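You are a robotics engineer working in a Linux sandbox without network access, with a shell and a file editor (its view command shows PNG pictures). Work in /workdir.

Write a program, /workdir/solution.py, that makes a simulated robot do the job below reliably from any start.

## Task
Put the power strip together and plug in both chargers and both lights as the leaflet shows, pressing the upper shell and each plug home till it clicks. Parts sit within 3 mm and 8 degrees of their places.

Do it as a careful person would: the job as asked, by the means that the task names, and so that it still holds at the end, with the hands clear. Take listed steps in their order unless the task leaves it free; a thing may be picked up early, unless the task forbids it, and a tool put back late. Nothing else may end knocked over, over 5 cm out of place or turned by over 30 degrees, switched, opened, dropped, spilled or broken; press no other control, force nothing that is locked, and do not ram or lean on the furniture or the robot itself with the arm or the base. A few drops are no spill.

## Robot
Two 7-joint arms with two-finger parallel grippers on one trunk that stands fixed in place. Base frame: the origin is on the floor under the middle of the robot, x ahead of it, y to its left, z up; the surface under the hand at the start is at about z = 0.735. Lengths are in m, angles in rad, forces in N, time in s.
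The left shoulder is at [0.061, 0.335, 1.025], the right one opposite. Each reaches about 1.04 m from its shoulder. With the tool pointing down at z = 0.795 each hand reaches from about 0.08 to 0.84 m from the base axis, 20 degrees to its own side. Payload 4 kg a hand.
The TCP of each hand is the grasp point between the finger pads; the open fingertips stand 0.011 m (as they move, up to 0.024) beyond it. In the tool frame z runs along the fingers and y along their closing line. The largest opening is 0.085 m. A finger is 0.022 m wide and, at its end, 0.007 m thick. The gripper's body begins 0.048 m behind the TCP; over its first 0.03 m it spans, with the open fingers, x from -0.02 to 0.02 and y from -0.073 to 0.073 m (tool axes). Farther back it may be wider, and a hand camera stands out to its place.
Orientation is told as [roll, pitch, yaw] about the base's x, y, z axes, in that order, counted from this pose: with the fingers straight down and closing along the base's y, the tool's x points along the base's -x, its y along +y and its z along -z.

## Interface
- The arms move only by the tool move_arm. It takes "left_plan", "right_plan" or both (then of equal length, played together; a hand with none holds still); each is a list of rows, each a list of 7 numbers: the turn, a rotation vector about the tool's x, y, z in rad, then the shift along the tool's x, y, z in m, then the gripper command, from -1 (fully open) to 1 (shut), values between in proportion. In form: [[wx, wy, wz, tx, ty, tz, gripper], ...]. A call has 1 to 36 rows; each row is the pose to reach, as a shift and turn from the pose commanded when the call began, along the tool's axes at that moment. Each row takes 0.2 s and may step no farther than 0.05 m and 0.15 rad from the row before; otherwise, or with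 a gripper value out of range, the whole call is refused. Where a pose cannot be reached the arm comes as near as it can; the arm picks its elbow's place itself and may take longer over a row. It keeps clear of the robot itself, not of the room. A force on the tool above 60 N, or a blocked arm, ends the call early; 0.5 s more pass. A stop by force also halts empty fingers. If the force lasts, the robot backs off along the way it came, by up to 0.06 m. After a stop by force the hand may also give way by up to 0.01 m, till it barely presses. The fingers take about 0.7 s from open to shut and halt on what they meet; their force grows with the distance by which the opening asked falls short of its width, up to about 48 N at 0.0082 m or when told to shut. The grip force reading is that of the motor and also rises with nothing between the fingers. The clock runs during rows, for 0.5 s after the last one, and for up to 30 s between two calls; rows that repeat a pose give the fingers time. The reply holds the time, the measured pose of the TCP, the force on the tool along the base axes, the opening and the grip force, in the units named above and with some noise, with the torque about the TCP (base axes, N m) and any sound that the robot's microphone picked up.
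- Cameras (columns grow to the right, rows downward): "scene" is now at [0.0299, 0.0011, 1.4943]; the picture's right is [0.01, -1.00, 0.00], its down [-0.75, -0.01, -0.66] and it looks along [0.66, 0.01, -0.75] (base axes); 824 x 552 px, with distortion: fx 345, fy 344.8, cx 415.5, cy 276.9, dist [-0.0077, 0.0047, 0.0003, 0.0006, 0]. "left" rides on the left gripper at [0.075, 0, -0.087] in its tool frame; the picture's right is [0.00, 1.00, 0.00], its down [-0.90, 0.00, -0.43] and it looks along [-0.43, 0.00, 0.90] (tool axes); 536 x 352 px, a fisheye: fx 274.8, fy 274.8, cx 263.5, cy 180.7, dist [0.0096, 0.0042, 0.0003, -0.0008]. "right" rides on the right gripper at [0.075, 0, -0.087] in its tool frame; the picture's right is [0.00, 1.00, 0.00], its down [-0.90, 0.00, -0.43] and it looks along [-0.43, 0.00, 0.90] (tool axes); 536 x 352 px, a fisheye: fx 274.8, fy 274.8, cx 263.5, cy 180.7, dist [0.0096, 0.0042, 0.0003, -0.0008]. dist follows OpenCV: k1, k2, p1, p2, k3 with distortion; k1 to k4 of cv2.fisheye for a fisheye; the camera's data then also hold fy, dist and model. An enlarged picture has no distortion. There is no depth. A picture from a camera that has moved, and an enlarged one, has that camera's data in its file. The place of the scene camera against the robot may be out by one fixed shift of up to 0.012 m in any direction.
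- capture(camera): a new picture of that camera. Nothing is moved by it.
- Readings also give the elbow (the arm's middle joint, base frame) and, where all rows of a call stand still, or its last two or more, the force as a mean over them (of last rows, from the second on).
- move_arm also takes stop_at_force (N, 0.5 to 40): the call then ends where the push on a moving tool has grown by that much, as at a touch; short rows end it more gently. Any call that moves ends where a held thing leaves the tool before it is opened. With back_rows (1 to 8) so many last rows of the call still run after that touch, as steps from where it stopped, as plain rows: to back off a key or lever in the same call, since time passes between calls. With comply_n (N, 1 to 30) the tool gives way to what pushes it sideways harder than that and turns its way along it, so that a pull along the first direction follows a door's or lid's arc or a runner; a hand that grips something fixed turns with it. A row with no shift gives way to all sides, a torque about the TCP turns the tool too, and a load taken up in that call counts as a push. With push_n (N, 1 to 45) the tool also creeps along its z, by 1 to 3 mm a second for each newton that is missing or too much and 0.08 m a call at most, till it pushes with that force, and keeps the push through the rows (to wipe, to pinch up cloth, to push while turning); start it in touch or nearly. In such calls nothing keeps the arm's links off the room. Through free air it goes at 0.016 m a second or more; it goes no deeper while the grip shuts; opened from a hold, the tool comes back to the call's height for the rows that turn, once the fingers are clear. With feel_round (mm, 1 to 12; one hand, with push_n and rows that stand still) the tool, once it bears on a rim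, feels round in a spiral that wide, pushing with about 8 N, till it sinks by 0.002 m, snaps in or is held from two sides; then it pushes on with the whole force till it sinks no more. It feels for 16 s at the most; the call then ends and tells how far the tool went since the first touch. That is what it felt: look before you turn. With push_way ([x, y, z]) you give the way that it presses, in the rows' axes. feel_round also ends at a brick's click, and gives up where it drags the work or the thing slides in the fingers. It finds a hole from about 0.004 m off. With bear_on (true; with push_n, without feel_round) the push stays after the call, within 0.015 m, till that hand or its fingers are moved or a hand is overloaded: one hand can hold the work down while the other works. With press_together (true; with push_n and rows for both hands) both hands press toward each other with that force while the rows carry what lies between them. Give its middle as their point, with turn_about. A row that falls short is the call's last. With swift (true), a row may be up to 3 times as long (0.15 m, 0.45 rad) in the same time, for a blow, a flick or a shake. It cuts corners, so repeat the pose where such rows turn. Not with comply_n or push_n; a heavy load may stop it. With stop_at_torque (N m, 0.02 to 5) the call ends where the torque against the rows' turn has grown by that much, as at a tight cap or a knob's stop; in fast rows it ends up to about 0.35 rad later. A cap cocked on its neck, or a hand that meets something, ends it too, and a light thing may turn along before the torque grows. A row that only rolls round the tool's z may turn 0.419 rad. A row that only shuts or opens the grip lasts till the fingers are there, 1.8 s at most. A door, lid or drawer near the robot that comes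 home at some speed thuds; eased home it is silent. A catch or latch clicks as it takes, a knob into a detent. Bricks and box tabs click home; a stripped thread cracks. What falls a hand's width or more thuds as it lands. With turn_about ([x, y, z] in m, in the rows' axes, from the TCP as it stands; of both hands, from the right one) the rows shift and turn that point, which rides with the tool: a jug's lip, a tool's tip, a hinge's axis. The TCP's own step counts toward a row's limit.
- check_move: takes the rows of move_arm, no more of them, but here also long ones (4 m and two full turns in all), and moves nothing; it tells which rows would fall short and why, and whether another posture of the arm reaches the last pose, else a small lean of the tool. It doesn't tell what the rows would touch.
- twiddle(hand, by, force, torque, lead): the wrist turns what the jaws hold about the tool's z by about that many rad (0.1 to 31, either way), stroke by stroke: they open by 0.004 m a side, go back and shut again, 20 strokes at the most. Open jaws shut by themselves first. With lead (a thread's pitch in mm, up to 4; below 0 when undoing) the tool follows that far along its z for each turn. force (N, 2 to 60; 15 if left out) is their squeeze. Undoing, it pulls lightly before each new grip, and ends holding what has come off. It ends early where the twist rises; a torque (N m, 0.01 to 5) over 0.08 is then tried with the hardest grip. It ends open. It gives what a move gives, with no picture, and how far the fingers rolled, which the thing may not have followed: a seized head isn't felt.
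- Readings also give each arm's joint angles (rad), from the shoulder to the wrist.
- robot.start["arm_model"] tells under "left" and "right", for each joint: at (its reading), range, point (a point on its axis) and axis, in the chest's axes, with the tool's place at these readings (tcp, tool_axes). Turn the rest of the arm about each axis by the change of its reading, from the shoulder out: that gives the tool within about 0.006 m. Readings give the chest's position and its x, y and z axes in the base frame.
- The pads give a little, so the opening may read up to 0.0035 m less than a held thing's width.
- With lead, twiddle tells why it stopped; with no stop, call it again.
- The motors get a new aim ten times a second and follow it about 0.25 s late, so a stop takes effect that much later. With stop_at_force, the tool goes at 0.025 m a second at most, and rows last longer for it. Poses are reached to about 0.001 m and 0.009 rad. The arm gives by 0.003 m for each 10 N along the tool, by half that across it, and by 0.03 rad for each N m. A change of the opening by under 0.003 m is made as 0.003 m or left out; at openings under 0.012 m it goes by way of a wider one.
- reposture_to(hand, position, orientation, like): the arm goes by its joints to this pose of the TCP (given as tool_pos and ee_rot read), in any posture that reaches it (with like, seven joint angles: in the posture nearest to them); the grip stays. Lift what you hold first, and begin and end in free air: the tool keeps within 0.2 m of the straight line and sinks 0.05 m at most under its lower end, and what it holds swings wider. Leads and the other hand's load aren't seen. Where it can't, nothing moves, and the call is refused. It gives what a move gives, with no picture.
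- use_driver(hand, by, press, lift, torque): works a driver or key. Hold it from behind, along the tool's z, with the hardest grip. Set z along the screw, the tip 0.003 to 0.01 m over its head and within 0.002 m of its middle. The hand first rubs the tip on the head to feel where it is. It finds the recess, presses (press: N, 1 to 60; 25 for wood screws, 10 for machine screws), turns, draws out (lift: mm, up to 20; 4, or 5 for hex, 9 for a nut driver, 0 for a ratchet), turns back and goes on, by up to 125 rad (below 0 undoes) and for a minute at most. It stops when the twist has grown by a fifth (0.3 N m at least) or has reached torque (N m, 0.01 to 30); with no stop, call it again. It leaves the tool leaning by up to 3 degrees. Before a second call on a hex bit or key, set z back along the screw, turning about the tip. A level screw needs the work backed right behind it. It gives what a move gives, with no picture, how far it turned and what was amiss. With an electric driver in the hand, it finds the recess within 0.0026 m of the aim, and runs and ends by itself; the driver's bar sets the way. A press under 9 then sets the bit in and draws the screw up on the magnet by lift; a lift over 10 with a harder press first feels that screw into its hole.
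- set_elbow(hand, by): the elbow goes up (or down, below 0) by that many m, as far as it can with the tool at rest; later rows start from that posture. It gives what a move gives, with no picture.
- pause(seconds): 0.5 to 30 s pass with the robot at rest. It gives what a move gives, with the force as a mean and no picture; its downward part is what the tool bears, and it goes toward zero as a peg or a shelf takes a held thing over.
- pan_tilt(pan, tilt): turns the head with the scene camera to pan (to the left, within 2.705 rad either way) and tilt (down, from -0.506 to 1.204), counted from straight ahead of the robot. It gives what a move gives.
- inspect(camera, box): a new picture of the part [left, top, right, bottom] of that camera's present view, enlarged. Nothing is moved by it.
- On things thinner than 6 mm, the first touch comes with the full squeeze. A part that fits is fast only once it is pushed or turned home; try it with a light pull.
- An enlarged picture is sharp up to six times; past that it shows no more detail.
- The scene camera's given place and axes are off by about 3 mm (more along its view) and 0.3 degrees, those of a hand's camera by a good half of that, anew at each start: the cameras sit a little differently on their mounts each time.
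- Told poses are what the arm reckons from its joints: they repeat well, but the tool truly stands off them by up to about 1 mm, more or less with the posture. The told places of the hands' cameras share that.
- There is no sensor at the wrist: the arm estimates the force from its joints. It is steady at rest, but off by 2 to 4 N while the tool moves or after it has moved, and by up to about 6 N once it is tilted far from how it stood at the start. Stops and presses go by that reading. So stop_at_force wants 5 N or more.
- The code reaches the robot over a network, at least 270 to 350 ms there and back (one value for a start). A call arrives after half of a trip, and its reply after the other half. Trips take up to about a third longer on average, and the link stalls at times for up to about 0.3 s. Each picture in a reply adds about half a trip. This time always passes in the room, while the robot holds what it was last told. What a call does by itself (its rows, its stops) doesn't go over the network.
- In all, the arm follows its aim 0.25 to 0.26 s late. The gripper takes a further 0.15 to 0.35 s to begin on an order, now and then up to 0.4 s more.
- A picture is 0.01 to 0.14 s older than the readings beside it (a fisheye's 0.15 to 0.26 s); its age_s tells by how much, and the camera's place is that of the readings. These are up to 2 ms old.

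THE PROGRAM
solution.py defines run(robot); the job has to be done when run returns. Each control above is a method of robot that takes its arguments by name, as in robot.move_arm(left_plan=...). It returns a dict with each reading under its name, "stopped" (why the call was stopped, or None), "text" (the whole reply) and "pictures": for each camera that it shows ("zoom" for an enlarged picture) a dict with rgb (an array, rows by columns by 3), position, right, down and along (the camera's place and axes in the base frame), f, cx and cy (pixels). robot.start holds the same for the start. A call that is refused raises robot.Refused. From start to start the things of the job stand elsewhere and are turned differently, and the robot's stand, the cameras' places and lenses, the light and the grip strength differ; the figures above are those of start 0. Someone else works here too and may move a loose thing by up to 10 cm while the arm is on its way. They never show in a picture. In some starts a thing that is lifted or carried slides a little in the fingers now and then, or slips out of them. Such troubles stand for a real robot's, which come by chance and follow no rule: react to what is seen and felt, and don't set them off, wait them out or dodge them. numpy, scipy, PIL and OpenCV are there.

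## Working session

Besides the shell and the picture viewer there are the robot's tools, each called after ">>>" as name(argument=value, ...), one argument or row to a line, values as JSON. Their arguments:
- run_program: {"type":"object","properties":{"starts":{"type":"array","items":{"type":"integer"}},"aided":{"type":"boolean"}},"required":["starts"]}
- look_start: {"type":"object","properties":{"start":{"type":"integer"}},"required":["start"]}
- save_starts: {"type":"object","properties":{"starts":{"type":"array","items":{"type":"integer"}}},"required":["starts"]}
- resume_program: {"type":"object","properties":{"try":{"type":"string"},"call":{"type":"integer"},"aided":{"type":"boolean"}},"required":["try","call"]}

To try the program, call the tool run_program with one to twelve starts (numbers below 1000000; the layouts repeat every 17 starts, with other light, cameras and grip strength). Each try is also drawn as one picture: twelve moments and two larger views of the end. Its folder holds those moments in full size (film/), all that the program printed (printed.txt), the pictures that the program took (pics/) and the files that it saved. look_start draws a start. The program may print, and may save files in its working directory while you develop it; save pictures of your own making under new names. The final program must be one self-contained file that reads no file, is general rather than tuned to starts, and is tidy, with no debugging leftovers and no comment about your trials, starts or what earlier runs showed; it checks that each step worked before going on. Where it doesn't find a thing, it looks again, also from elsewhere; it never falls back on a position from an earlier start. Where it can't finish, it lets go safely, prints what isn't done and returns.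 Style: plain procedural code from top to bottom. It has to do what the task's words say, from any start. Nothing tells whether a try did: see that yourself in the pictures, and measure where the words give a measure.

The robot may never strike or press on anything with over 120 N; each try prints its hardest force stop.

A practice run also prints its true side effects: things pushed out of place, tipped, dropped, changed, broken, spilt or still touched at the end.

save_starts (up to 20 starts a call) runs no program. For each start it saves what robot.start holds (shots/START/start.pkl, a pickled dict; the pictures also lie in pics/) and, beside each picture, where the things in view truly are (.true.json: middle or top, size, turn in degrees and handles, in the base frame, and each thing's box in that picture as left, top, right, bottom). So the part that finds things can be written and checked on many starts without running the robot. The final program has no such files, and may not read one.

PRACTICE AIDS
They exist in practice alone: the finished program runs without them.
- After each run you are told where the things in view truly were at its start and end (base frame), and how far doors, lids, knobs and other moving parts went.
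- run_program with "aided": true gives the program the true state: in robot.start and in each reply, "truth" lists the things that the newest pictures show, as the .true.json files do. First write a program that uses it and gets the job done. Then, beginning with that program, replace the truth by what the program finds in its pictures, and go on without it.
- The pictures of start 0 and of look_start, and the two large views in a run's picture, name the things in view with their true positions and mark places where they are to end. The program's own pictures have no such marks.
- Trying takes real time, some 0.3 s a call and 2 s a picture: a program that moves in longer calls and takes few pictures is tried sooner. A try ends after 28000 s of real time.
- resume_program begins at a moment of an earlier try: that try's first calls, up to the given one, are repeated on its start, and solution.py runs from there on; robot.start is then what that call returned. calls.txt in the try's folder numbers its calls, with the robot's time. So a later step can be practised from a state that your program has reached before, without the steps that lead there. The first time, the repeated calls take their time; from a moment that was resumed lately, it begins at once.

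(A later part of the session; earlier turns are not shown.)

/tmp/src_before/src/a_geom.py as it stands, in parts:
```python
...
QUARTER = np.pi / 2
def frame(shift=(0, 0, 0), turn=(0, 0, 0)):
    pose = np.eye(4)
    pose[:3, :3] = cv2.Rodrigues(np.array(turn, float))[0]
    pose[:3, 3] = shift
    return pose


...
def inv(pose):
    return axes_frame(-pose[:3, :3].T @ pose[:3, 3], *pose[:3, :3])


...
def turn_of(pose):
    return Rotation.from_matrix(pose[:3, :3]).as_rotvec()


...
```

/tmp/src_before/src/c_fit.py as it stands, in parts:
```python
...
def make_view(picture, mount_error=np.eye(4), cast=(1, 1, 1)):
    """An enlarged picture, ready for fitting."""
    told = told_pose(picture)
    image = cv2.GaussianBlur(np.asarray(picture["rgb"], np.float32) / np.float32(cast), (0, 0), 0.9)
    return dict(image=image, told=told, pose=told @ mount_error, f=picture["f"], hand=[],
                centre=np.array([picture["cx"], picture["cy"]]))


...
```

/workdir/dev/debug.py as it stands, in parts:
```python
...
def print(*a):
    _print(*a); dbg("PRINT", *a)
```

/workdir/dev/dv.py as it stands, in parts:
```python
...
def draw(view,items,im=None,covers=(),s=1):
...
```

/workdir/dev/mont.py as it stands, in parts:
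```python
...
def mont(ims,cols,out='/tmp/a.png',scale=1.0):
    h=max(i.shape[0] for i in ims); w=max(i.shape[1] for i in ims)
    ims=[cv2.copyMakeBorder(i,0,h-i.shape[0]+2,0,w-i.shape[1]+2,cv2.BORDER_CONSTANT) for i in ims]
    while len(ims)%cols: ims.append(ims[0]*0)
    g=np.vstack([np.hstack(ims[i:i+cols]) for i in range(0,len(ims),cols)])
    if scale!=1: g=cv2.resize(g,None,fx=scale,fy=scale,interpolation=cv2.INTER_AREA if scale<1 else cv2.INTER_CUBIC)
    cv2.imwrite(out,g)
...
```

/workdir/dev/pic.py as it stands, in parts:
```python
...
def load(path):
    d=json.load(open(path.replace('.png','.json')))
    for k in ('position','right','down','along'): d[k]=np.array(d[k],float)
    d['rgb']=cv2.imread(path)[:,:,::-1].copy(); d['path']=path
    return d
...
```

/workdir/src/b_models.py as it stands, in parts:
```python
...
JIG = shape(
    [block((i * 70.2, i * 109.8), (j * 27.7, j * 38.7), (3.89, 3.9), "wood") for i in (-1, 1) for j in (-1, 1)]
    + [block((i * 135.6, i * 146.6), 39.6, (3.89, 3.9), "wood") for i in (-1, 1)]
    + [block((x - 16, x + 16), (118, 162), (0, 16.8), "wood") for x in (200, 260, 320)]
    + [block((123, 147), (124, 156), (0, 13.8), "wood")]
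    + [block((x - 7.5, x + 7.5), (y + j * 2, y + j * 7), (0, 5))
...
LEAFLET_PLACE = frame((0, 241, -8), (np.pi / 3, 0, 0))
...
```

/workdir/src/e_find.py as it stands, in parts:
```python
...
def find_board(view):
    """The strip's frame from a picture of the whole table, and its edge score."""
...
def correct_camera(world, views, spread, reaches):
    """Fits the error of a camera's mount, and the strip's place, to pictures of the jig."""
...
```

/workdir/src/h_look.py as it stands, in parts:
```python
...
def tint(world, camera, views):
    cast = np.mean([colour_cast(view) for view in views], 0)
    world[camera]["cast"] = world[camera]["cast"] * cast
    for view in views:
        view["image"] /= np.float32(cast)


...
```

>>> run_program(
  starts=[46,47,48,49,50,51,52,53,54,55],
)

```text
start 46: the program ran to its end; ended at 1063 s after 362 calls; force stops 0; side effects: none; picture: runs/021_start46/film.png
truly, at the start (base frame, m): brass contact bar middle [0.715, 0.055, 0.751], turned -90.0 degrees; brass contact bar middle [0.775, 0.055, 0.751], turned -90.0 degrees; overload breaker middle [0.58, 0.295, 0.76], turned -84.0 degrees; rocker module middle [0.59, 0.23, 0.761], turned -95.0 degrees; charging module middle [0.67, 0.285, 0.759], turned -86.0 degrees; socket insert middle [0.76, 0.28, 0.759], turned -87.0 degrees; socket insert middle [0.75, 0.2, 0.759], turned -96.0 degrees; socket insert middle [0.66, -0.314, 0.759], turned -82.0 degrees; upper shell middle [0.67, 0.365, 0.759], turned 0.0 degrees; green travel charger middle [0.796, -0.244, 0.756], turned -95.0 degrees; pink travel charger middle [0.714, -0.311, 0.756], turned -50.0 degrees; orange night light middle [0.668, -0.231, 0.759], turned 5.0 degrees; purple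 stick lamp middle [0.75, -0.095, 0.777], turned -90.0 degrees; lower shell middle [0.61, 0.04, 0.75], turned -90.0 degrees; blue work board middle [0.67, 0.04, 0.748], turned -90.0 degrees
truly, at the end (base frame, m): brass contact bar middle [0.603, 0.026, 0.755], turned -90.0 degrees; brass contact bar middle [0.622, 0.026, 0.755], turned -90.0 degrees; overload breaker middle [0.613, 0.142, 0.764], turned -90.0 degrees; rocker module middle [0.613, 0.115, 0.765], turned -90.0 degrees; charging module middle [0.612, -0.07, 0.763], turned -90.0 degrees; socket insert middle [0.612, 0.074, 0.763], turned -90.0 degrees; socket insert middle [0.613, 0.026, 0.763], turned -90.0 degrees; socket insert middle [0.613, -0.022, 0.763], turned -90.0 degrees; upper shell middle [0.612, 0.038, 0.764], turned -90.0 degrees; green travel charger middle [0.798, -0.245, 0.756], turned -96.0 degrees; pink travel charger middle [0.716, -0.312, 0.756], turned -143.0 degrees; orange night light middle [0.67, -0.232, 0.759], turned 5.0 degrees; purple stick lamp middle [0.752, -0.096, 0.777], turned -90.0 degrees
Trouble: the fingers met something on the way to the socket insert
Trouble: the fingers met something on the way to the socket insert
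Trouble: the upper shell isn't home
Trouble: the upper shell doesn't click
Trouble: the upper shell doesn't click
Trouble: the upper shell doesn't click
Trouble: the upper shell doesn't click
Trouble: the upper shell doesn't click
Trouble: the upper shell doesn't click
Trouble: the upper shell doesn't click
Trouble: the upper shell doesn't click
Trouble: the upper shell doesn't click
Trouble: the upper shell doesn't click
Trouble: the upper shell doesn't click
Not done: upper shell, green charger, pink charger, night light, stick lamp.

start 47: the program ran to its end; ended at 521 s after 275 calls; force stops 0; side effects: none; picture: runs/021_start47/film.png
truly, at the start (base frame, m): brass contact bar middle [0.715, 0.055, 0.751], turned -90.0 degrees; brass contact bar middle [0.775, 0.055, 0.751], turned -90.0 degrees; overload breaker middle [0.58, 0.295, 0.76], turned -84.0 degrees; rocker module middle [0.59, 0.23, 0.761], turned -95.0 degrees; charging module middle [0.67, 0.285, 0.759], turned -86.0 degrees; socket insert middle [0.76, 0.28, 0.759], turned -87.0 degrees; socket insert middle [0.75, 0.2, 0.759], turned -96.0 degrees; socket insert middle [0.626, -0.271, 0.759], turned 179.0 degrees; upper shell middle [0.67, 0.365, 0.759], turned 0.0 degrees; green travel charger middle [0.75, -0.22, 0.773], turned -90.0 degrees; pink travel charger middle [0.558, -0.235, 0.756], turned -58.0 degrees; orange night light middle [0.8, -0.254, 0.759], turned -163.0 degrees; purple stick lamp middle [0.75, -0.095, 0.777], turned -90.0 degrees; lower shell middle [0.61, 0.04, 0.75], turned -90.0 degrees; blue work board middle [0.67, 0.04, 0.748], turned -90.0 degrees
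truly, at the end (base frame, m): brass contact bar middle [0.6, 0.027, 0.755], turned -90.0 degrees; brass contact bar middle [0.619, 0.027, 0.755], turned -90.0 degrees; overload breaker middle [0.61, 0.145, 0.764], turned -90.0 degrees; rocker module middle [0.61, 0.118, 0.765], turned -90.0 degrees; charging module middle [0.609, -0.068, 0.763], turned -90.0 degrees; socket insert middle [0.61, 0.076, 0.763], turned -90.0 degrees; socket insert middle [0.61, 0.028, 0.763], turned -90.0 degrees; socket insert middle [0.61, -0.019, 0.763], turned -90.0 degrees; upper shell middle [0.61, 0.041, 0.763], turned -90.0 degrees; green travel charger middle [0.611, 0.077, 0.791], turned -90.0 degrees; pink travel charger middle [0.611, 0.029, 0.791], turned -90.0 degrees; orange night light middle [0.611, -0.019, 0.792], turned -90.0 degrees; purple stick lamp middle [0.609, -0.068, 0.797], turned -90.0 degrees
The power strip is together and all four plugs have clicked home.

start 48: the program ran to its end; ended at 552 s after 287 calls; force stops 0; side effects: none; picture: runs/021_start48/film.png
truly, at the start (base frame, m): brass contact bar middle [0.715, 0.055, 0.751], turned -90.0 degrees; brass contact bar middle [0.775, 0.055, 0.751], turned -90.0 degrees; overload breaker middle [0.58, 0.295, 0.76], turned -84.0 degrees; rocker module middle [0.59, 0.23, 0.761], turned -95.0 degrees; charging module middle [0.67, 0.285, 0.759], turned -86.0 degrees; socket insert middle [0.76, 0.28, 0.759], turned -87.0 degrees; socket insert middle [0.75, 0.2, 0.759], turned -96.0 degrees; socket insert middle [0.532, -0.238, 0.759], turned -18.0 degrees; upper shell middle [0.67, 0.365, 0.759], turned 0.0 degrees; green travel charger middle [0.7, -0.255, 0.756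], turned 37.0 degrees; pink travel charger middle [0.827, -0.264, 0.755], turned 0.0 degrees; orange night light middle [0.643, -0.28, 0.759], turned 123.0 degrees; purple stick lamp middle [0.75, -0.095, 0.777], turned -90.0 degrees; lower shell middle [0.61, 0.04, 0.75], turned -90.0 degrees; blue work board middle [0.67, 0.04, 0.748], turned -90.0 degrees
truly, at the end (base frame, m): brass contact bar middle [0.6, 0.028, 0.755], turned -90.0 degrees; brass contact bar middle [0.619, 0.028, 0.755], turned -90.0 degrees; overload breaker middle [0.61, 0.144, 0.764], turned -90.0 degrees; rocker module middle [0.61, 0.117, 0.765], turned -90.0 degrees; charging module middle [0.609, -0.068, 0.763], turned -90.0 degrees; socket insert middle [0.609, 0.076, 0.763], turned -90.0 degrees; socket insert middle [0.61, 0.028, 0.763], turned -90.0 degrees; socket insert middle [0.61, -0.02, 0.763], turned -90.0 degrees; upper shell middle [0.61, 0.04, 0.763], turned -90.0 degrees; green travel charger middle [0.61, 0.076, 0.791], turned 90.0 degrees; pink travel charger middle [0.611, 0.028, 0.791], turned -90.0 degrees; orange night light middle [0.611, -0.02, 0.792], turned -90.0 degrees; purple stick lamp middle [0.61, -0.068, 0.798], turned -90.0 degrees
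The power strip is together and all four plugs have clicked home.

start 49: the program ran to its end; ended at 557 s after 275 calls; force stops 0; side effects: none; picture: runs/021_start49/film.png
truly, at the start (base frame, m): brass contact bar middle [0.715, 0.055, 0.751], turned -90.0 degrees; brass contact bar middle [0.775, 0.055, 0.751], turned -90.0 degrees; overload breaker middle [0.58, 0.295, 0.76], turned -84.0 degrees; rocker module middle [0.59, 0.23, 0.761], turned -95.0 degrees; charging module middle [0.67, 0.285, 0.759], turned -86.0 degrees; socket insert middle [0.76, 0.28, 0.759], turned -87.0 degrees; socket insert middle [0.75, 0.2, 0.759], turned -96.0 degrees; socket insert middle [0.61, -0.175, 0.759], turned -82.0 degrees; upper shell middle [0.67, 0.365, 0.759], turned 0.0 degrees; green travel charger middle [0.552, -0.255, 0.756], turned -89.0 degrees; pink travel charger middle [0.604, -0.255, 0.756], turned 148.0 degrees; orange night light middle [0.852, -0.263, 0.75], turned -117.0 degrees; purple stick lamp middle [0.75, -0.095, 0.777], turned -90.0 degrees; lower shell middle [0.61, 0.04, 0.75], turned -90.0 degrees; blue work board middle [0.67, 0.04, 0.748], turned -90.0 degrees
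truly, at the end (base frame, m): brass contact bar middle [0.6, 0.028, 0.755], turned -90.0 degrees; brass contact bar middle [0.619, 0.028, 0.755], turned -90.0 degrees; overload breaker middle [0.61, 0.144, 0.764], turned -90.0 degrees; rocker module middle [0.61, 0.117, 0.765], turned -90.0 degrees; charging module middle [0.61, -0.069, 0.763], turned -90.0 degrees; socket insert middle [0.61, 0.076, 0.763], turned -90.0 degrees; socket insert middle [0.611, 0.028, 0.763], turned -90.0 degrees; socket insert middle [0.61, -0.02, 0.763], turned -90.0 degrees; upper shell middle [0.61, 0.04, 0.763], turned -90.0 degrees; green travel charger middle [0.611, 0.076, 0.79], turned -90.0 degrees; pink travel charger middle [0.611, 0.028, 0.791], turned -90.0 degrees; orange night light middle [0.611, -0.02, 0.793], turned -90.0 degrees; purple stick lamp middle [0.61, -0.069, 0.798], turned -90.0 degrees
The power strip is together and all four plugs have clicked home.

start 50: the program ran to its end; ended at 269 s after 144 calls; force stops 0; side effects: none; picture: runs/021_start50/film.png
truly, at the start (base frame, m): brass contact bar middle [0.715, 0.005, 0.751], turned -90.0 degrees; brass contact bar middle [0.775, 0.005, 0.751], turned -90.0 degrees; overload breaker middle [0.58, 0.245, 0.76], turned -84.0 degrees; rocker module middle [0.59, 0.18, 0.761], turned -95.0 degrees; charging module middle [0.67, 0.235, 0.759], turned -86.0 degrees; socket insert middle [0.76, 0.23, 0.759], turned -87.0 degrees; socket insert middle [0.75, 0.15, 0.759], turned -96.0 degrees; socket insert middle [0.675, -0.369, 0.759], turned -139.0 degrees; upper shell middle [0.67, 0.315, 0.759], turned 0.0 degrees; green travel charger middle [0.656, -0.31, 0.756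], turned -39.0 degrees; pink travel charger middle [0.769, -0.419, 0.747], turned 99.0 degrees; orange night light middle [0.799, -0.319, 0.759], turned -97.0 degrees; purple stick lamp middle [0.75, -0.145, 0.777], turned -90.0 degrees; lower shell middle [0.61, -0.01, 0.75], turned -90.0 degrees; blue work board middle [0.67, -0.01, 0.748], turned -90.0 degrees; teal pyjama shorts middle [0.735, 0.069, 0.635], its own corners (two of the hem, then the upper outer ends) [[0.495, 0.385, 0.639], [0.498, -0.25, 0.639], [0.977, -0.129, 0.639], [0.975, 0.265, 0.644]], the middle of its top edge [0.976, 0.07, 0.635], 100% lying open
truly, at the end (base frame, m): brass contact bar middle [0.715, 0.005, 0.751], turned -90.0 degrees; brass contact bar middle [0.775, 0.005, 0.751], turned -90.0 degrees; overload breaker middle [0.58, 0.245, 0.76], turned -84.0 degrees; rocker module middle [0.59, 0.18, 0.761], turned -95.0 degrees; charging module middle [0.67, 0.235, 0.759], turned -86.0 degrees; socket insert middle [0.76, 0.23, 0.759], turned -87.0 degrees; socket insert middle [0.75, 0.15, 0.759], turned -96.0 degrees; socket insert middle [0.675, -0.369, 0.759], turned -139.0 degrees; upper shell middle [0.67, 0.315, 0.759], turned 0.0 degrees; green travel charger middle [0.656, -0.31, 0.756], turned -39.0 degrees; pink travel charger middle [0.769, -0.419, 0.747], turned 99.0 degrees; orange night light middle [0.799, -0.319, 0.759], turned -97.0 degrees; purple stick lamp middle [0.75, -0.145, 0.777], turned -90.0 degrees
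Trouble: the left hand's camera doesn't find the jig
Trouble: the left hand's camera doesn't find the jig
Trouble: the left hand's camera doesn't find the jig
Trouble: the left hand's camera doesn't find the jig
Trouble: the left hand's camera doesn't find the jig
Trouble: the left hand's camera doesn't find the jig
Trouble: the left hand's camera doesn't find the jig
Trouble: the left hand's camera doesn't find the jig
Trouble: the left hand's camera doesn't find the jig
Trouble: the left hand's camera doesn't find the jig
Trouble: the left hand's camera doesn't find the jig
Trouble: the left hand's camera doesn't find the jig
Not done: contact bar, contact bar, overload breaker, rocker module, charging module, socket insert, socket insert, socket insert, upper shell, green charger, pink charger, night light, stick lamp.

start 51: the program ran to its end; ended at 541 s after 279 calls; force stops 0; side effects: none; picture: runs/021_start51/film.png
truly, at the start (base frame, m): brass contact bar middle [0.715, 0.005, 0.751], turned -90.0 degrees; brass contact bar middle [0.775, 0.005, 0.751], turned -90.0 degrees; overload breaker middle [0.58, 0.245, 0.76], turned -84.0 degrees; rocker module middle [0.59, 0.18, 0.761], turned -95.0 degrees; charging module middle [0.67, 0.235, 0.759], turned -86.0 degrees; socket insert middle [0.76, 0.23, 0.759], turned -87.0 degrees; socket insert middle [0.75, 0.15, 0.759], turned -96.0 degrees; socket insert middle [0.61, -0.225, 0.759], turned -82.0 degrees; upper shell middle [0.67, 0.315, 0.759], turned 0.0 degrees; green travel charger middle [0.685, -0.337, 0.756], turned -138.0 degrees; pink travel charger middle [0.773, -0.396, 0.752], turned -90.0 degrees; orange night light middle [0.625, -0.3, 0.759],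 turned -82.0 degrees; purple stick lamp middle [0.75, -0.145, 0.777], turned -90.0 degrees; lower shell middle [0.61, -0.01, 0.75], turned -90.0 degrees; blue work board middle [0.67, -0.01, 0.748], turned -90.0 degrees
truly, at the end (base frame, m): brass contact bar middle [0.601, -0.022, 0.755], turned -90.0 degrees; brass contact bar middle [0.62, -0.022, 0.755], turned -90.0 degrees; overload breaker middle [0.61, 0.094, 0.764], turned -90.0 degrees; rocker module middle [0.61, 0.067, 0.765], turned -90.0 degrees; charging module middle [0.611, -0.118, 0.763], turned -90.0 degrees; socket insert middle [0.61, 0.026, 0.763], turned -90.0 degrees; socket insert middle [0.611, -0.022, 0.763], turned -90.0 degrees; socket insert middle [0.611, -0.07, 0.763], turned -90.0 degrees; upper shell middle [0.61, -0.01, 0.763], turned -90.0 degrees; green travel charger middle [0.611, 0.026, 0.79], turned 90.0 degrees; pink travel charger middle [0.611, -0.022, 0.791], turned -90.0 degrees; orange night light middle [0.612, -0.07, 0.792], turned -90.0 degrees; purple stick lamp middle [0.611, -0.118, 0.798], turned -90.0 degrees
The power strip is together and all four plugs have clicked home.

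start 52: the program ran to its end; ended at 615 s after 307 calls; force stops 0; side effects: none; picture: runs/021_start52/film.png
truly, at the start (base frame, m): brass contact bar middle [0.715, 0.155, 0.751], turned -90.0 degrees; brass contact bar middle [0.775, 0.155, 0.751], turned -90.0 degrees; overload breaker middle [0.58, 0.395, 0.76], turned -84.0 degrees; rocker module middle [0.59, 0.33, 0.761], turned -95.0 degrees; charging module middle [0.67, 0.385, 0.759], turned -86.0 degrees; socket insert middle [0.76, 0.38, 0.759], turned -87.0 degrees; socket insert middle [0.75, 0.3, 0.759], turned -96.0 degrees; socket insert middle [0.603, -0.155, 0.759], turned 118.0 degrees; upper shell middle [0.67, 0.465, 0.759], turned 0.0 degrees; green travel charger middle [0.78, -0.273, 0.747], turned 8.0 degrees; pink travel charger middle [0.74, -0.223, 0.756], turned -96.0 degrees; orange night light middle [0.798, -0.137, 0.759], turned -123.0 degrees; purple stick lamp middle [0.75, 0.005, 0.777], turned -90.0 degrees; lower shell middle [0.61, 0.14, 0.75], turned -90.0 degrees; blue work board middle [0.67, 0.14, 0.748], turned -90.0 degrees
truly, at the end (base frame, m): brass contact bar middle [0.6, 0.127, 0.755], turned -90.0 degrees; brass contact bar middle [0.619, 0.127, 0.755], turned -90.0 degrees; overload breaker middle [0.61, 0.244, 0.764], turned -90.0 degrees; rocker module middle [0.609, 0.217, 0.765], turned -90.0 degrees; charging module middle [0.609, 0.032, 0.763], turned -90.0 degrees; socket insert middle [0.61, 0.176, 0.763], turned -90.0 degrees; socket insert middle [0.61, 0.129, 0.763], turned -90.0 degrees; socket insert middle [0.61, 0.08, 0.763], turned 90.0 degrees; upper shell middle [0.61, 0.14, 0.763], turned -90.0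 degrees; green travel charger middle [0.611, 0.176, 0.791], turned 90.0 degrees; pink travel charger middle [0.611, 0.128, 0.792], turned -90.0 degrees; orange night light middle [0.61, 0.08, 0.793], turned -90.0 degrees; purple stick lamp middle [0.61, 0.032, 0.797], turned -90.0 degrees
Trouble: the green charger isn't where it was
The power strip is together and all four plugs have clicked home.

start 53: the program ran to its end; ended at 528 s after 274 calls; force stops 0; side effects: none; picture: runs/021_start53/film.png
truly, at the start (base frame, m): brass contact bar middle [0.715, 0.055, 0.751], turned -90.0 degrees; brass contact bar middle [0.775, 0.055, 0.751], turned -90.0 degrees; overload breaker middle [0.58, 0.295, 0.76], turned -84.0 degrees; rocker module middle [0.59, 0.23, 0.761], turned -95.0 degrees; charging module middle [0.67, 0.285, 0.759], turned -86.0 degrees; socket insert middle [0.76, 0.28, 0.759], turned -87.0 degrees; socket insert middle [0.75, 0.2, 0.759], turned -96.0 degrees; socket insert middle [0.628, -0.292, 0.759], turned 28.0 degrees; upper shell middle [0.67, 0.365, 0.759], turned 0.0 degrees; green travel charger middle [0.877, -0.3, 0.747], turned -65.0 degrees; pink travel charger middle [0.802, -0.352, 0.747], turned -39.0 degrees; orange night light middle [0.549, -0.25, 0.759], turned 118.0 degrees; purple stick lamp middle [0.75, -0.095, 0.777], turned -90.0 degrees; lower shell middle [0.61, 0.04, 0.75], turned -90.0 degrees; blue work board middle [0.67, 0.04, 0.748], turned -90.0 degrees
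truly, at the end (base frame, m): brass contact bar middle [0.601, 0.027, 0.755], turned -90.0 degrees; brass contact bar middle [0.62, 0.028, 0.755], turned -90.0 degrees; overload breaker middle [0.611, 0.144, 0.764], turned -90.0 degrees; rocker module middle [0.611, 0.117, 0.765], turned -90.0 degrees; charging module middle [0.61, -0.068, 0.763], turned -90.0 degrees; socket insert middle [0.611, 0.076, 0.763], turned -90.0 degrees; socket insert middle [0.611, 0.028, 0.763], turned -90.0 degrees; socket insert middle [0.61, -0.02, 0.763], turned 90.0 degrees; upper shell middle [0.61, 0.04, 0.763], turned -90.0 degrees; green travel charger middle [0.612, 0.076, 0.791], turned 90.0 degrees; pink travel charger middle [0.611, 0.028, 0.791], turned -90.0 degrees; orange night light middle [0.611, -0.02, 0.793], turned -90.0 degrees; purple stick lamp middle [0.61, -0.068, 0.797], turned -90.0 degrees
The power strip is together and all four plugs have clicked home.

start 54: the program ran to its end; ended at 612 s after 301 calls; force stops 0; side effects: none; picture: runs/021_start54/film.png
truly, at the start (base frame, m): brass contact bar middle [0.715, 0.105, 0.751], turned -90.0 degrees; brass contact bar middle [0.775, 0.105, 0.751], turned -90.0 degrees; overload breaker middle [0.58, 0.345, 0.76], turned -84.0 degrees; rocker module middle [0.59, 0.28, 0.761], turned -95.0 degrees; charging module middle [0.67, 0.335, 0.759], turned -86.0 degrees; socket insert middle [0.76, 0.33, 0.759], turned -87.0 degrees; socket insert middle [0.75, 0.25, 0.759], turned -96.0 degrees; socket insert middle [0.823, -0.227, 0.754], turned -57.0 degrees; upper shell middle [0.67, 0.415, 0.759], turned 0.0 degrees; green travel charger middle [0.75, -0.17, 0.773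], turned -90.0 degrees; pink travel charger middle [0.597, -0.23, 0.756], turned 33.0 degrees; orange night light middle [0.686, -0.254, 0.759], turned -31.0 degrees; purple stick lamp middle [0.75, -0.045, 0.777], turned -90.0 degrees; lower shell middle [0.61, 0.09, 0.75], turned -90.0 degrees; blue work board middle [0.67, 0.09, 0.748], turned -90.0 degrees; teal pyjama shorts middle [0.729, 0.227, 0.635], its own corners (two of the hem, then the upper outer ends) [[0.49, 0.543, 0.639], [0.492, -0.091, 0.639], [0.971, 0.029, 0.639], [0.969, 0.422, 0.644]], the middle of its top edge [0.97, 0.228, 0.635], 100% lying open
truly, at the end (base frame, m): brass contact bar middle [0.6, 0.078, 0.755], turned -90.0 degrees; brass contact bar middle [0.619, 0.08, 0.755], turned -90.0 degrees; overload breaker middle [0.61, 0.195, 0.764], turned -90.0 degrees; rocker module middle [0.61, 0.168, 0.765], turned -90.0 degrees; charging module middle [0.609, -0.018, 0.763], turned -90.0 degrees; socket insert middle [0.61, 0.127, 0.763], turned -90.0 degrees; socket insert middle [0.61, 0.079, 0.763], turned -90.0 degrees; socket insert middle [0.61, 0.031, 0.763], turned 90.0 degrees; upper shell middle [0.61, 0.091, 0.763], turned -90.0 degrees; green travel charger middle [0.611, 0.127, 0.79], turned -90.0 degrees; pink travel charger middle [0.611, 0.079, 0.791], turned -90.0 degrees; orange night light middle [0.611, 0.031, 0.793], turned -90.0 degrees; purple stick lamp middle [0.609, -0.018, 0.799], turned -90.0 degrees
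Trouble: the socket insert isn't where it was
The power strip is together and all four plugs have clicked home.

start 55: the program ran to its end; ended at 263 s after 144 calls; force stops 0; side effects: none; picture: runs/021_start55/film.png
truly, at the start (base frame, m): brass contact bar middle [0.715, 0.155, 0.751], turned -90.0 degrees; brass contact bar middle [0.775, 0.155, 0.751], turned -90.0 degrees; overload breaker middle [0.58, 0.395, 0.76], turned -84.0 degrees; rocker module middle [0.59, 0.33, 0.761], turned -95.0 degrees; charging module middle [0.67, 0.385, 0.759], turned -86.0 degrees; socket insert middle [0.76, 0.38, 0.759], turned -87.0 degrees; socket insert middle [0.75, 0.3, 0.759], turned -96.0 degrees; socket insert middle [0.61, -0.075, 0.759], turned -82.0 degrees; upper shell middle [0.67, 0.465, 0.759], turned 0.0 degrees; green travel charger middle [0.775, -0.256, 0.75], turned -90.0 degrees; pink travel charger middle [0.837, -0.192, 0.753], turned 0.0 degrees; orange night light middle [0.622, -0.161, 0.759], turned -28.0 degrees; purple stick lamp middle [0.75, 0.005, 0.777], turned -90.0 degrees; lower shell middle [0.61, 0.14, 0.75], turned -90.0 degrees; blue work board middle [0.67, 0.14, 0.748], turned -90.0 degrees; teal pyjama shorts middle [0.737, 0.216, 0.635], its own corners (two of the hem, then the upper outer ends) [[0.499, 0.533, 0.639], [0.499, -0.102, 0.639], [0.979, 0.018, 0.639], [0.978, 0.411, 0.644]], the middle of its top edge [0.979, 0.216, 0.635], 100% lying open
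truly, at the end (base frame, m): brass contact bar middle [0.715, 0.155, 0.751], turned -90.0 degrees; brass contact bar middle [0.775, 0.155, 0.751], turned -90.0 degrees; overload breaker middle [0.58, 0.395, 0.76], turned -84.0 degrees; rocker module middle [0.59, 0.33, 0.761], turned -95.0 degrees; charging module middle [0.67, 0.385, 0.759], turned -86.0 degrees; socket insert middle [0.76, 0.38, 0.759], turned -87.0 degrees; socket insert middle [0.75, 0.3, 0.759], turned -96.0 degrees; socket insert middle [0.61, -0.075, 0.759], turned -82.0 degrees; upper shell middle [0.67, 0.465, 0.759], turned 0.0 degrees; green travel charger middle [0.775, -0.256, 0.75], turned -90.0 degrees; pink travel charger middle [0.837, -0.192, 0.753], turned 0.0 degrees; orange night light middle [0.622, -0.161, 0.759], turned -28.0 degrees; purple stick lamp middle [0.75, 0.005, 0.777], turned -90.0 degrees
Trouble: the left hand's camera doesn't find the jig
Trouble: the left hand's camera doesn't find the jig
Trouble: the left hand's camera doesn't find the jig
Trouble: the left hand's camera doesn't find the jig
Trouble: the left hand's camera doesn't find the jig
Trouble: the left hand's camera doesn't find the jig
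Trouble: the left hand's camera doesn't find the jig
Trouble: the left hand's camera doesn't find the jig
Trouble: the left hand's camera doesn't find the jig
Trouble: the left hand's camera doesn't find the jig
Trouble: the left hand's camera doesn't find the jig
Trouble: the left hand's camera doesn't find the jig
Not done: contact bar, contact bar, overload breaker, rocker module, charging module, socket insert, socket insert, socket insert, upper shell, green charger, pink charger, night light, stick lamp.
```

View /workdir/runs/021_start50/film.png

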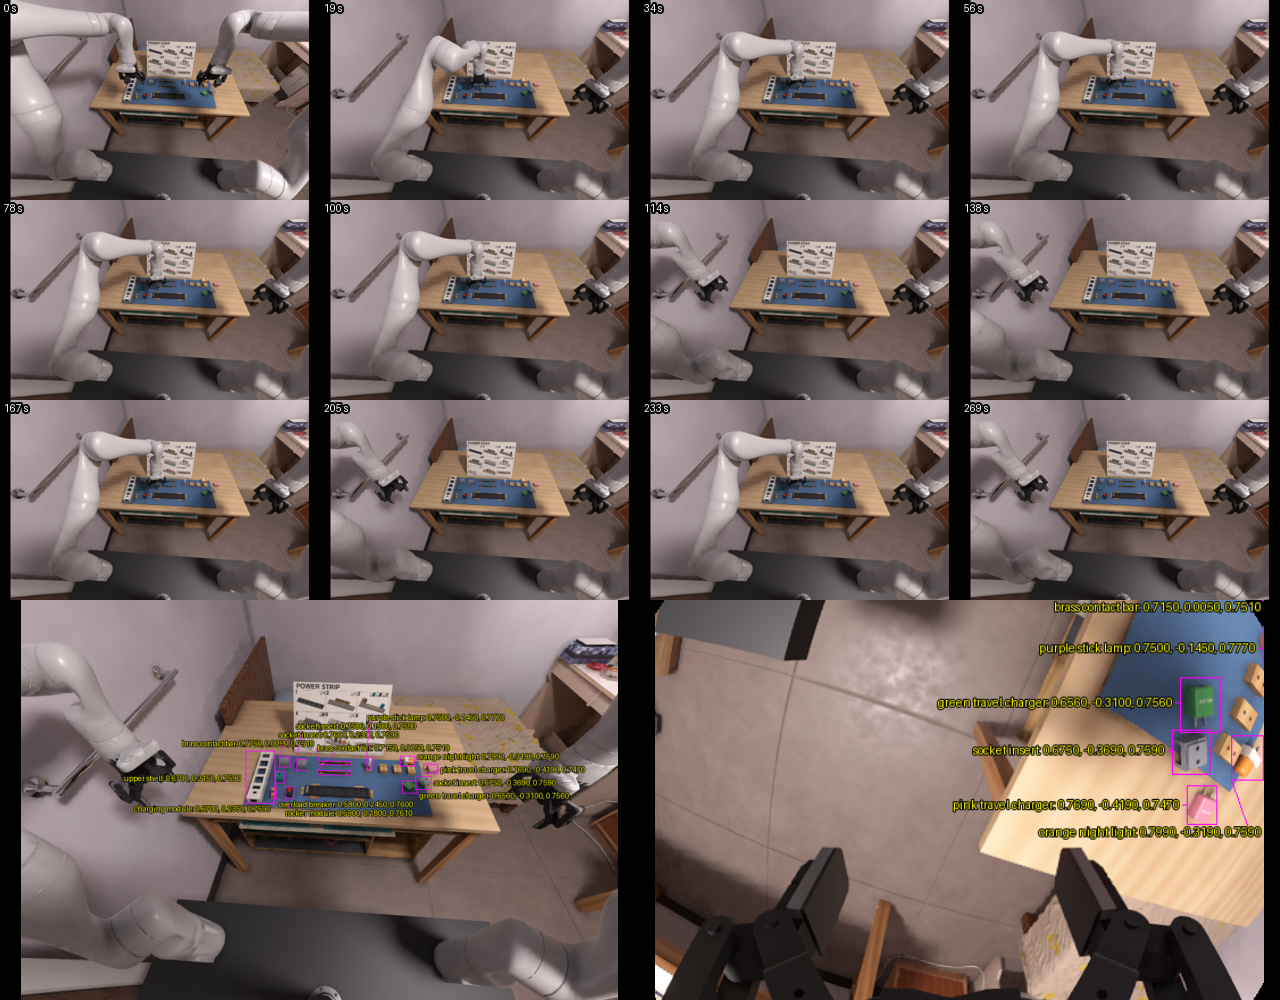

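```bash
cd /workdir; ls runs/021_start50 runs/021_start50/pics | head -40; head -30 runs/021_start50/calls.txt; cat dev/mont.py dev/pic.py
```

```text
runs/021_start50:
calls.txt
film
film.png
pics
printed.txt
solution.py

runs/021_start50/pics:
000_left.json
000_left.png
000_right.json
000_right.png
000_scene.json
000_scene.png
004_zoom.json
004_zoom.png
005_zoom.json
005_zoom.png
006_zoom.json
006_zoom.png
009_zoom.json
009_zoom.png
011_zoom.json
011_zoom.png
014_zoom.json
014_zoom.png
019_zoom.json
019_zoom.png
020_zoom.json
020_zoom.png
021_zoom.json
021_zoom.png
024_zoom.json
024_zoom.png
026_zoom.json
026_zoom.png
029_zoom.json
029_zoom.png
034_zoom.json
1 2.8 s reposture_to
2 6.3 s reposture_to
3 6.6 s inspect
4 7.3 s inspect
5 7.7 s inspect
6 11.4 s move_arm
7 11.7 s inspect
8 15.2 s move_arm
9 15.5 s inspect
10 19.4 s move_arm
11 19.8 s inspect
12 25.2 s move_arm
13 27.3 s reposture_to
14 28.4 s reposture_to
15 28.7 s inspect
16 29.3 s inspect
17 29.8 s inspect
18 33.5 s move_arm
19 33.9 s inspect
20 37.4 s move_arm
21 37.7 s inspect
22 41.6 s move_arm
23 42.0 s inspect
24 47.3 s move_arm
25 49.4 s reposture_to
26 50.4 s reposture_to
27 50.7 s inspect
28 51.4 s inspect
29 52.0 s inspect
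30 55.6 s move_arm
import sys,cv2,numpy as np
def mont(ims,cols,out='/tmp/a.png',scale=1.0):
    h=max(i.shape[0] for i in ims); w=max(i.shape[1] for i in ims)
    ims=[cv2.copyMakeBorder(i,0,h-i.shape[0]+2,0,w-i.shape[1]+2,cv2.BORDER_CONSTANT) for i in ims]
    while len(ims)%cols: ims.append(ims[0]*0)
    g=np.vstack([np.hstack(ims[i:i+cols]) for i in range(0,len(ims),cols)])
    if scale!=1: g=cv2.resize(g,None,fx=scale,fy=scale,interpolation=cv2.INTER_AREA if scale<1 else cv2.INTER_CUBIC)
    cv2.imwrite(out,g)
if __name__=='__main__':
    mont([cv2.imread(f) for f in sys.argv[3:]],int(sys.argv[1]),scale=float(sys.argv[2]))
import json,cv2,numpy as np,glob
def load(path):
    d=json.load(open(path.replace('.png','.json')))
    for k in ('position','right','down','along'): d[k]=np.array(d[k],float)
    d['rgb']=cv2.imread(path)[:,:,::-1].copy(); d['path']=path
    return d
def proj(p,X):
    v=(np.asarray(X)-p['position'])@np.array([p['right'],p['down'],p['along']]).T
    return v[...,:2]/v[...,2:]*p['f']+[p['cx'],p['cy']]
def back(p,uv,z):
    d=(uv[0]-p['cx'])/p['f']*p['right']+(uv[1]-p['cy'])/p['f']*p['down']+p['along']
    return p['position']+d*(z-p['position'][2])/d[2]
def rect(p,o,yaw,z,xr,yr,s=10,grid=5,gain=1.0):
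    """ortho view in local frame (origin o, yaw deg); xr,yr in mm; local x right, local y up"""
    a=np.radians(yaw); ex=np.array([np.cos(a),np.sin(a),0]); ey=np.array([-np.sin(a),np.cos(a),0])
    xs=np.arange(xr[0]*s,xr[1]*s)/s; ys=np.arange(yr[1]*s,yr[0]*s,-1)/s
    X=np.array([o[0],o[1],z])+xs[None,:,None]*ex*1e-3+ys[:,None,None]*ey*1e-3
    uv=proj(p,X).astype(np.float32)
    im=cv2.remap(p['rgb'],uv[...,0],uv[...,1],cv2.INTER_CUBIC)[:,:,::-1].copy()
    im=np.clip(im*gain,0,255).astype(np.uint8)
    for x in range(int(np.ceil(xr[0])),int(xr[1])):
        u=int((x-xr[0])*s); L=14 if x%grid==0 else 6
        cv2.line(im,(u,0),(u,L),(0,255,255),1)
        if x%grid==0:
            cv2.putText(im,str(x),(u-10,26),0,0.35,(0,255,255),1)
            for y in range(int(np.ceil(yr[0]/grid))*grid,int(yr[1]),grid): cv2.circle(im,(u,int((yr[1]-y)*s)),1,(0,255,0),-1)
    for y in range(int(np.ceil(yr[0])),int(yr[1])):
        v=int((yr[1]-y)*s); L=14 if y%grid==0 else 6
        cv2.line(im,(0,v),(L,v),(0,255,255),1)
        if y%grid==0: cv2.putText(im,str(y),(16,v+4),0,0.35,(0,255,255),1)
    return im
```

```bash
cd /workdir && python3 dev/mont.py 3 0.7 runs/021_start50/pics/{004,005,006,009,011,014}_zoom.png runs/021_start55/pics/{004,005,006,009,011,014}_zoom.png; nproc; python3 -c "
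import cv2
for n in '004 005 009'.split(): print(cv2.imread(f'runs/021_start50/pics/{n}_zoom.png').shape)"
```

```text
2
(549, 824, 3)
(549, 824, 3)
(536, 536, 3)[ WARN:0@0.115] global loadsave.cpp:275 findDecoder imread_('runs/021_start55/pics/009_zoom.png'): can't open/read file: check file path/integrity
Traceback (most recent call last):
  File "/workdir/dev/mont.py", line 10, in <module>
    mont([cv2.imread(f) for f in sys.argv[3:]],int(sys.argv[1]),scale=float(sys.argv[2]))
    ~~~~^^^^^^^^^^^^^^^^^^^^^^^^^^^^^^^^^^^^^^^^^^^^^^^^^^^^^^^^^^^^^^^^^^^^^^^^^^^^^^^^^
  File "/workdir/dev/mont.py", line 3, in mont
    h=max(i.shape[0] for i in ims); w=max(i.shape[1] for i in ims)
  File "/workdir/dev/mont.py", line 3, in <genexpr>
    h=max(i.shape[0] for i in ims); w=max(i.shape[1] for i in ims)
          ^^^^^^^
AttributeError: 'NoneType' object has no attribute 'shape'
```

View /tmp/a.png

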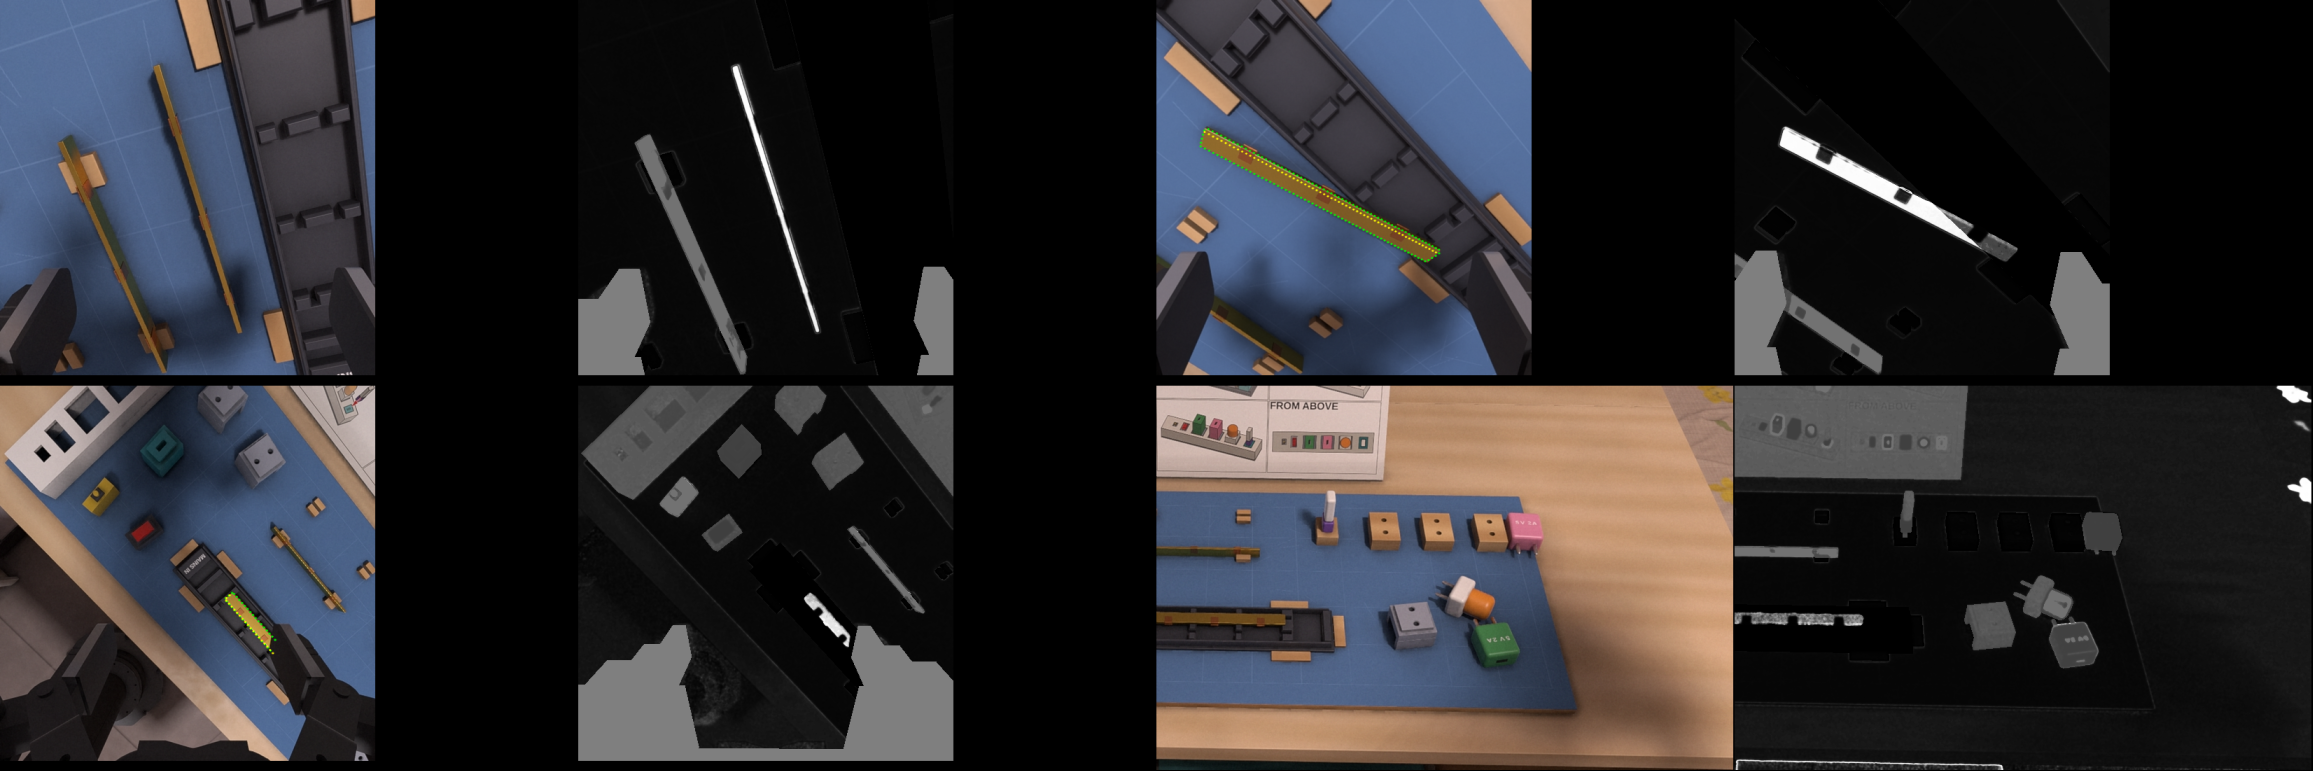

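```bash
cd /workdir && python3 dev/mont.py 3 0.6 $(ls runs/021_start50/pics/*_zoom.png | head -6) $(ls runs/021_start55/pics/*_zoom.png | head -6)
```

```text
(no output)
```

View /tmp/a.png

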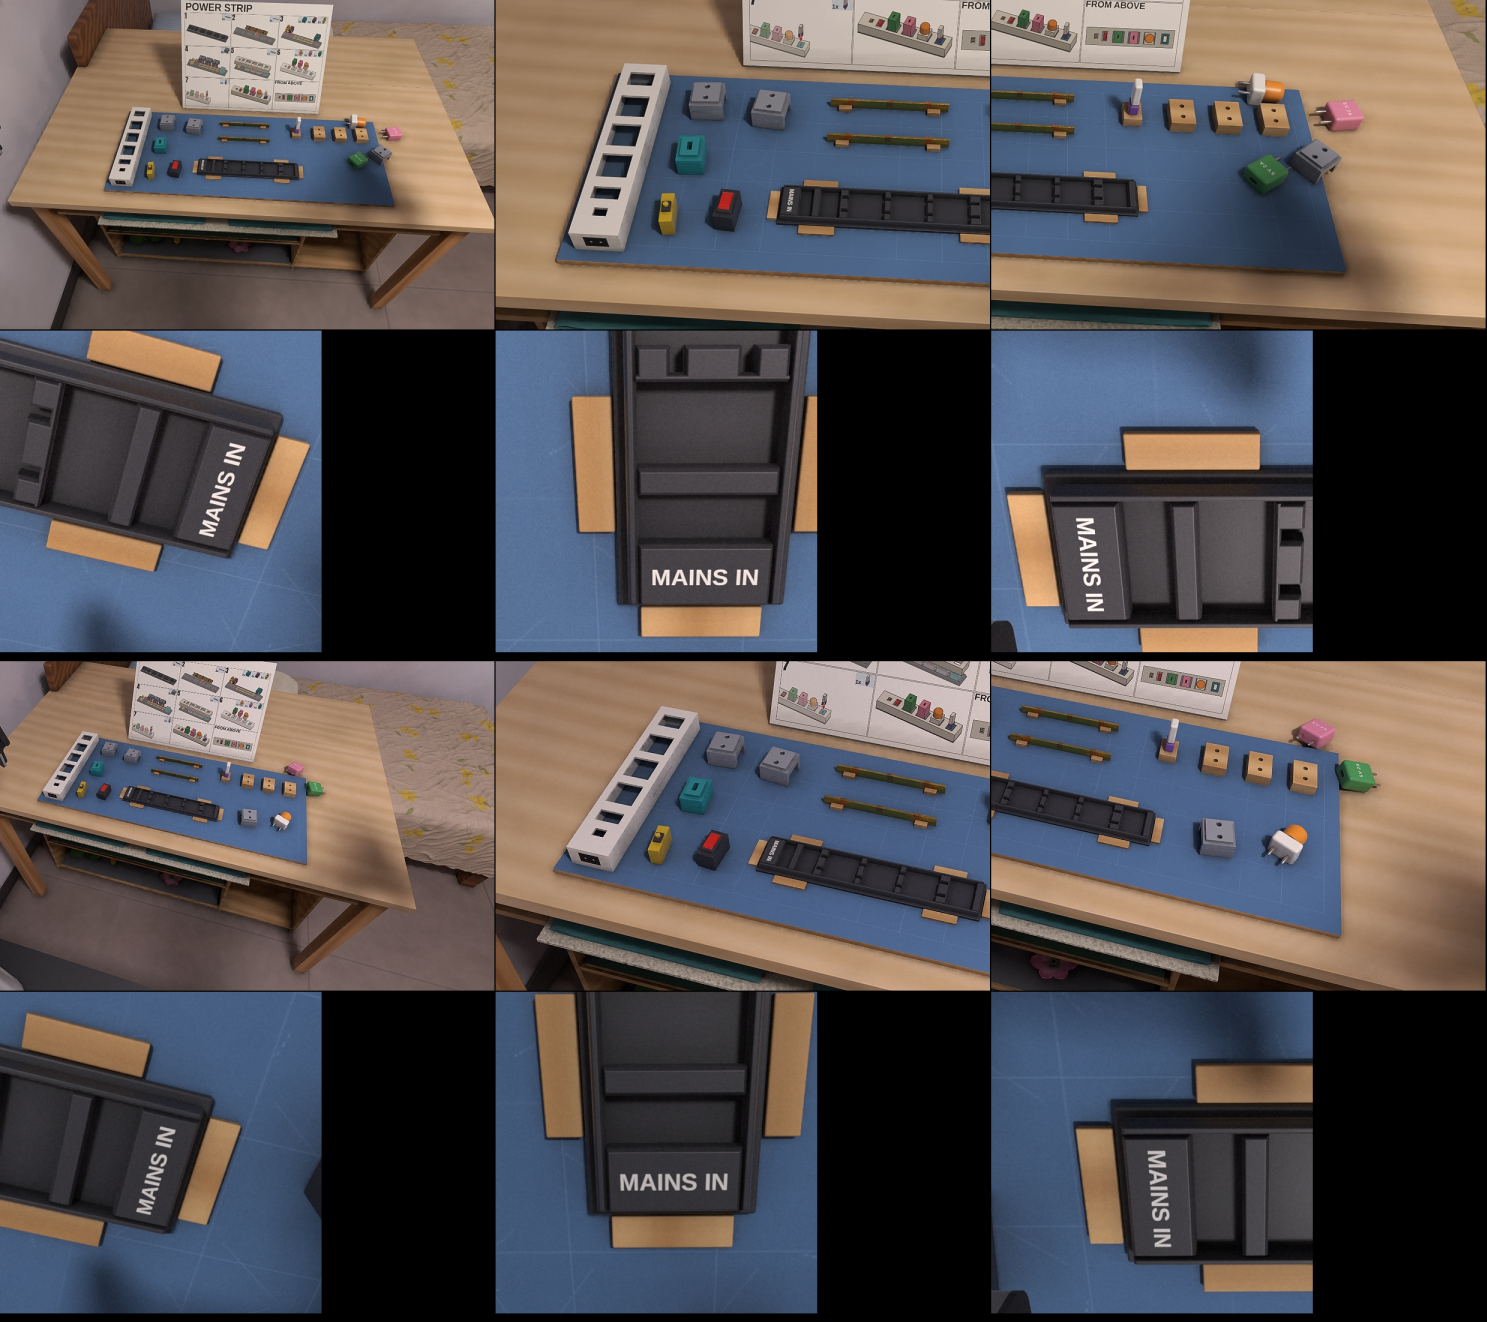

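```bash
cd /workdir && cat > dev/t_cal2.py <<'E'
exec(open('/workdir/dev/dv.py').read())
def pics(d): return sorted(glob.glob(f'/workdir/runs/{d}/pics/*_zoom.png'))
def Y0(d):
    s=int(d.split('start')[1])%17
    return [t['centre'][1] for t in json.load(open(f'/workdir/shots/{s}/pics/000_scene.true.json'))['things'] if t['name']=='lower shell'][0]*1000
if __name__=='__main__':
  ims=[]
  for d in sys.argv[1:]:
    P=pics(d); vs=[make_view(load(p)) for p in P[:6]]
    w=dict(things=[],scene=dict(cast=np.ones(3)),left=dict(cast=np.ones(3)))
    tint(w,'scene',vs[:1]); S,sc=find_board(vs[0]); T=frame((610,Y0(d),744),(0,0,-QUARTER))
    w['strip']=S; w['leaflet']=S@LEAFLET_PLACE
    tint(w,'left',vs[3:6])
    m,S2,sc2=correct_camera(w,vs[3:6],(2, 2, 2, 0.3, 0.3, 0.3, 8, 8, 1),(12, 5, 2, 2, 1, 1, 0.7, 0.7))
    print(d,'first',(S-T)[:3,3],np.degrees(turn_of(S@inv(T))[2]).round(2),'%.2f'%sc,'then',(S2-T)[:3,3],np.degrees(turn_of(S2@inv(T))[2]).round(2),m[:3,3],'%.2f'%sc2,w['left']['cast'])
    ims+=[draw(v,[(JIG,S2)]) for v in vs[3:6]]
  mont(ims[:6],3)
E
python3 dev/t_cal2.py 021_start50 021_start55 021_start{46,47,48,49,51,52,53,54}
```

```text
021_start50 first [16.7  -3.81 -0.03] 0.64 0.36 then [11.58  0.24 -0.03] 0.22 [1.26 0.57 1.35] 0.15 [1.02 1.   0.98]
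021_start55 first [ 5.09 15.77 -0.  ] -0.16 0.52 then [ 0.35 16.04 -0.  ] 0.16 [ 0.07 -0.2  -0.6 ] 0.15 [0.97 1.   1.  ]
021_start46 first [-4.25 -6.38 -0.01] 0.37 0.46 then [ 0.51  0.76 -0.01] 0.27 [ 2.35 -0.08  1.53] 0.54 [0.99 1.   1.01]
021_start47 first [-4.97 -8.92 -0.  ] 0.31 0.47 then [ 0.17  0.22 -0.  ] 0.03 [ 1.17  0.82 -0.58] 0.55 [1.02 1.   0.99]
021_start48 first [-7.42 -0.95  0.  ] -0.16 0.47 then [-0.6  -0.53  0.  ] -0.37 [-0.27  1.32 -0.25] 0.54 [0.97 1.   0.99]
021_start49 first [-3.4   3.65 -0.02] 0.23 0.46 then [ 0.73 -0.72 -0.02] 0.12 [-0.86 -0.64  1.85] 0.54 [0.9  1.   1.07]
021_start51 first [-10.99   6.22  -0.  ] 0.05 0.46 then [-0.36 -0.27 -0.  ] -0.11 [-1.34 -0.77 -0.94] 0.55 [1.03 1.   0.99]
021_start52 first [ 0.36 -2.49  0.  ] 0.02 0.49 then [-0.17 -0.08  0.  ] 0.11 [-0.41 -0.75  1.84] 0.54 [0.99 1.   1.02]
021_start53 first [ 8.86  9.21 -0.01] -0.04 0.46 then [-0.04 -0.48 -0.01] -0.17 [ 0.16 -1.06  2.92] 0.54 [1.04 1.   0.98]
021_start54 first [ 7.73 -5.23 -0.01] 0.1 0.45 then [-0.53 -0.64 -0.01] -0.08 [ 1.51  1.09 -0.07] 0.58 [0.97 1.   1.03]
```

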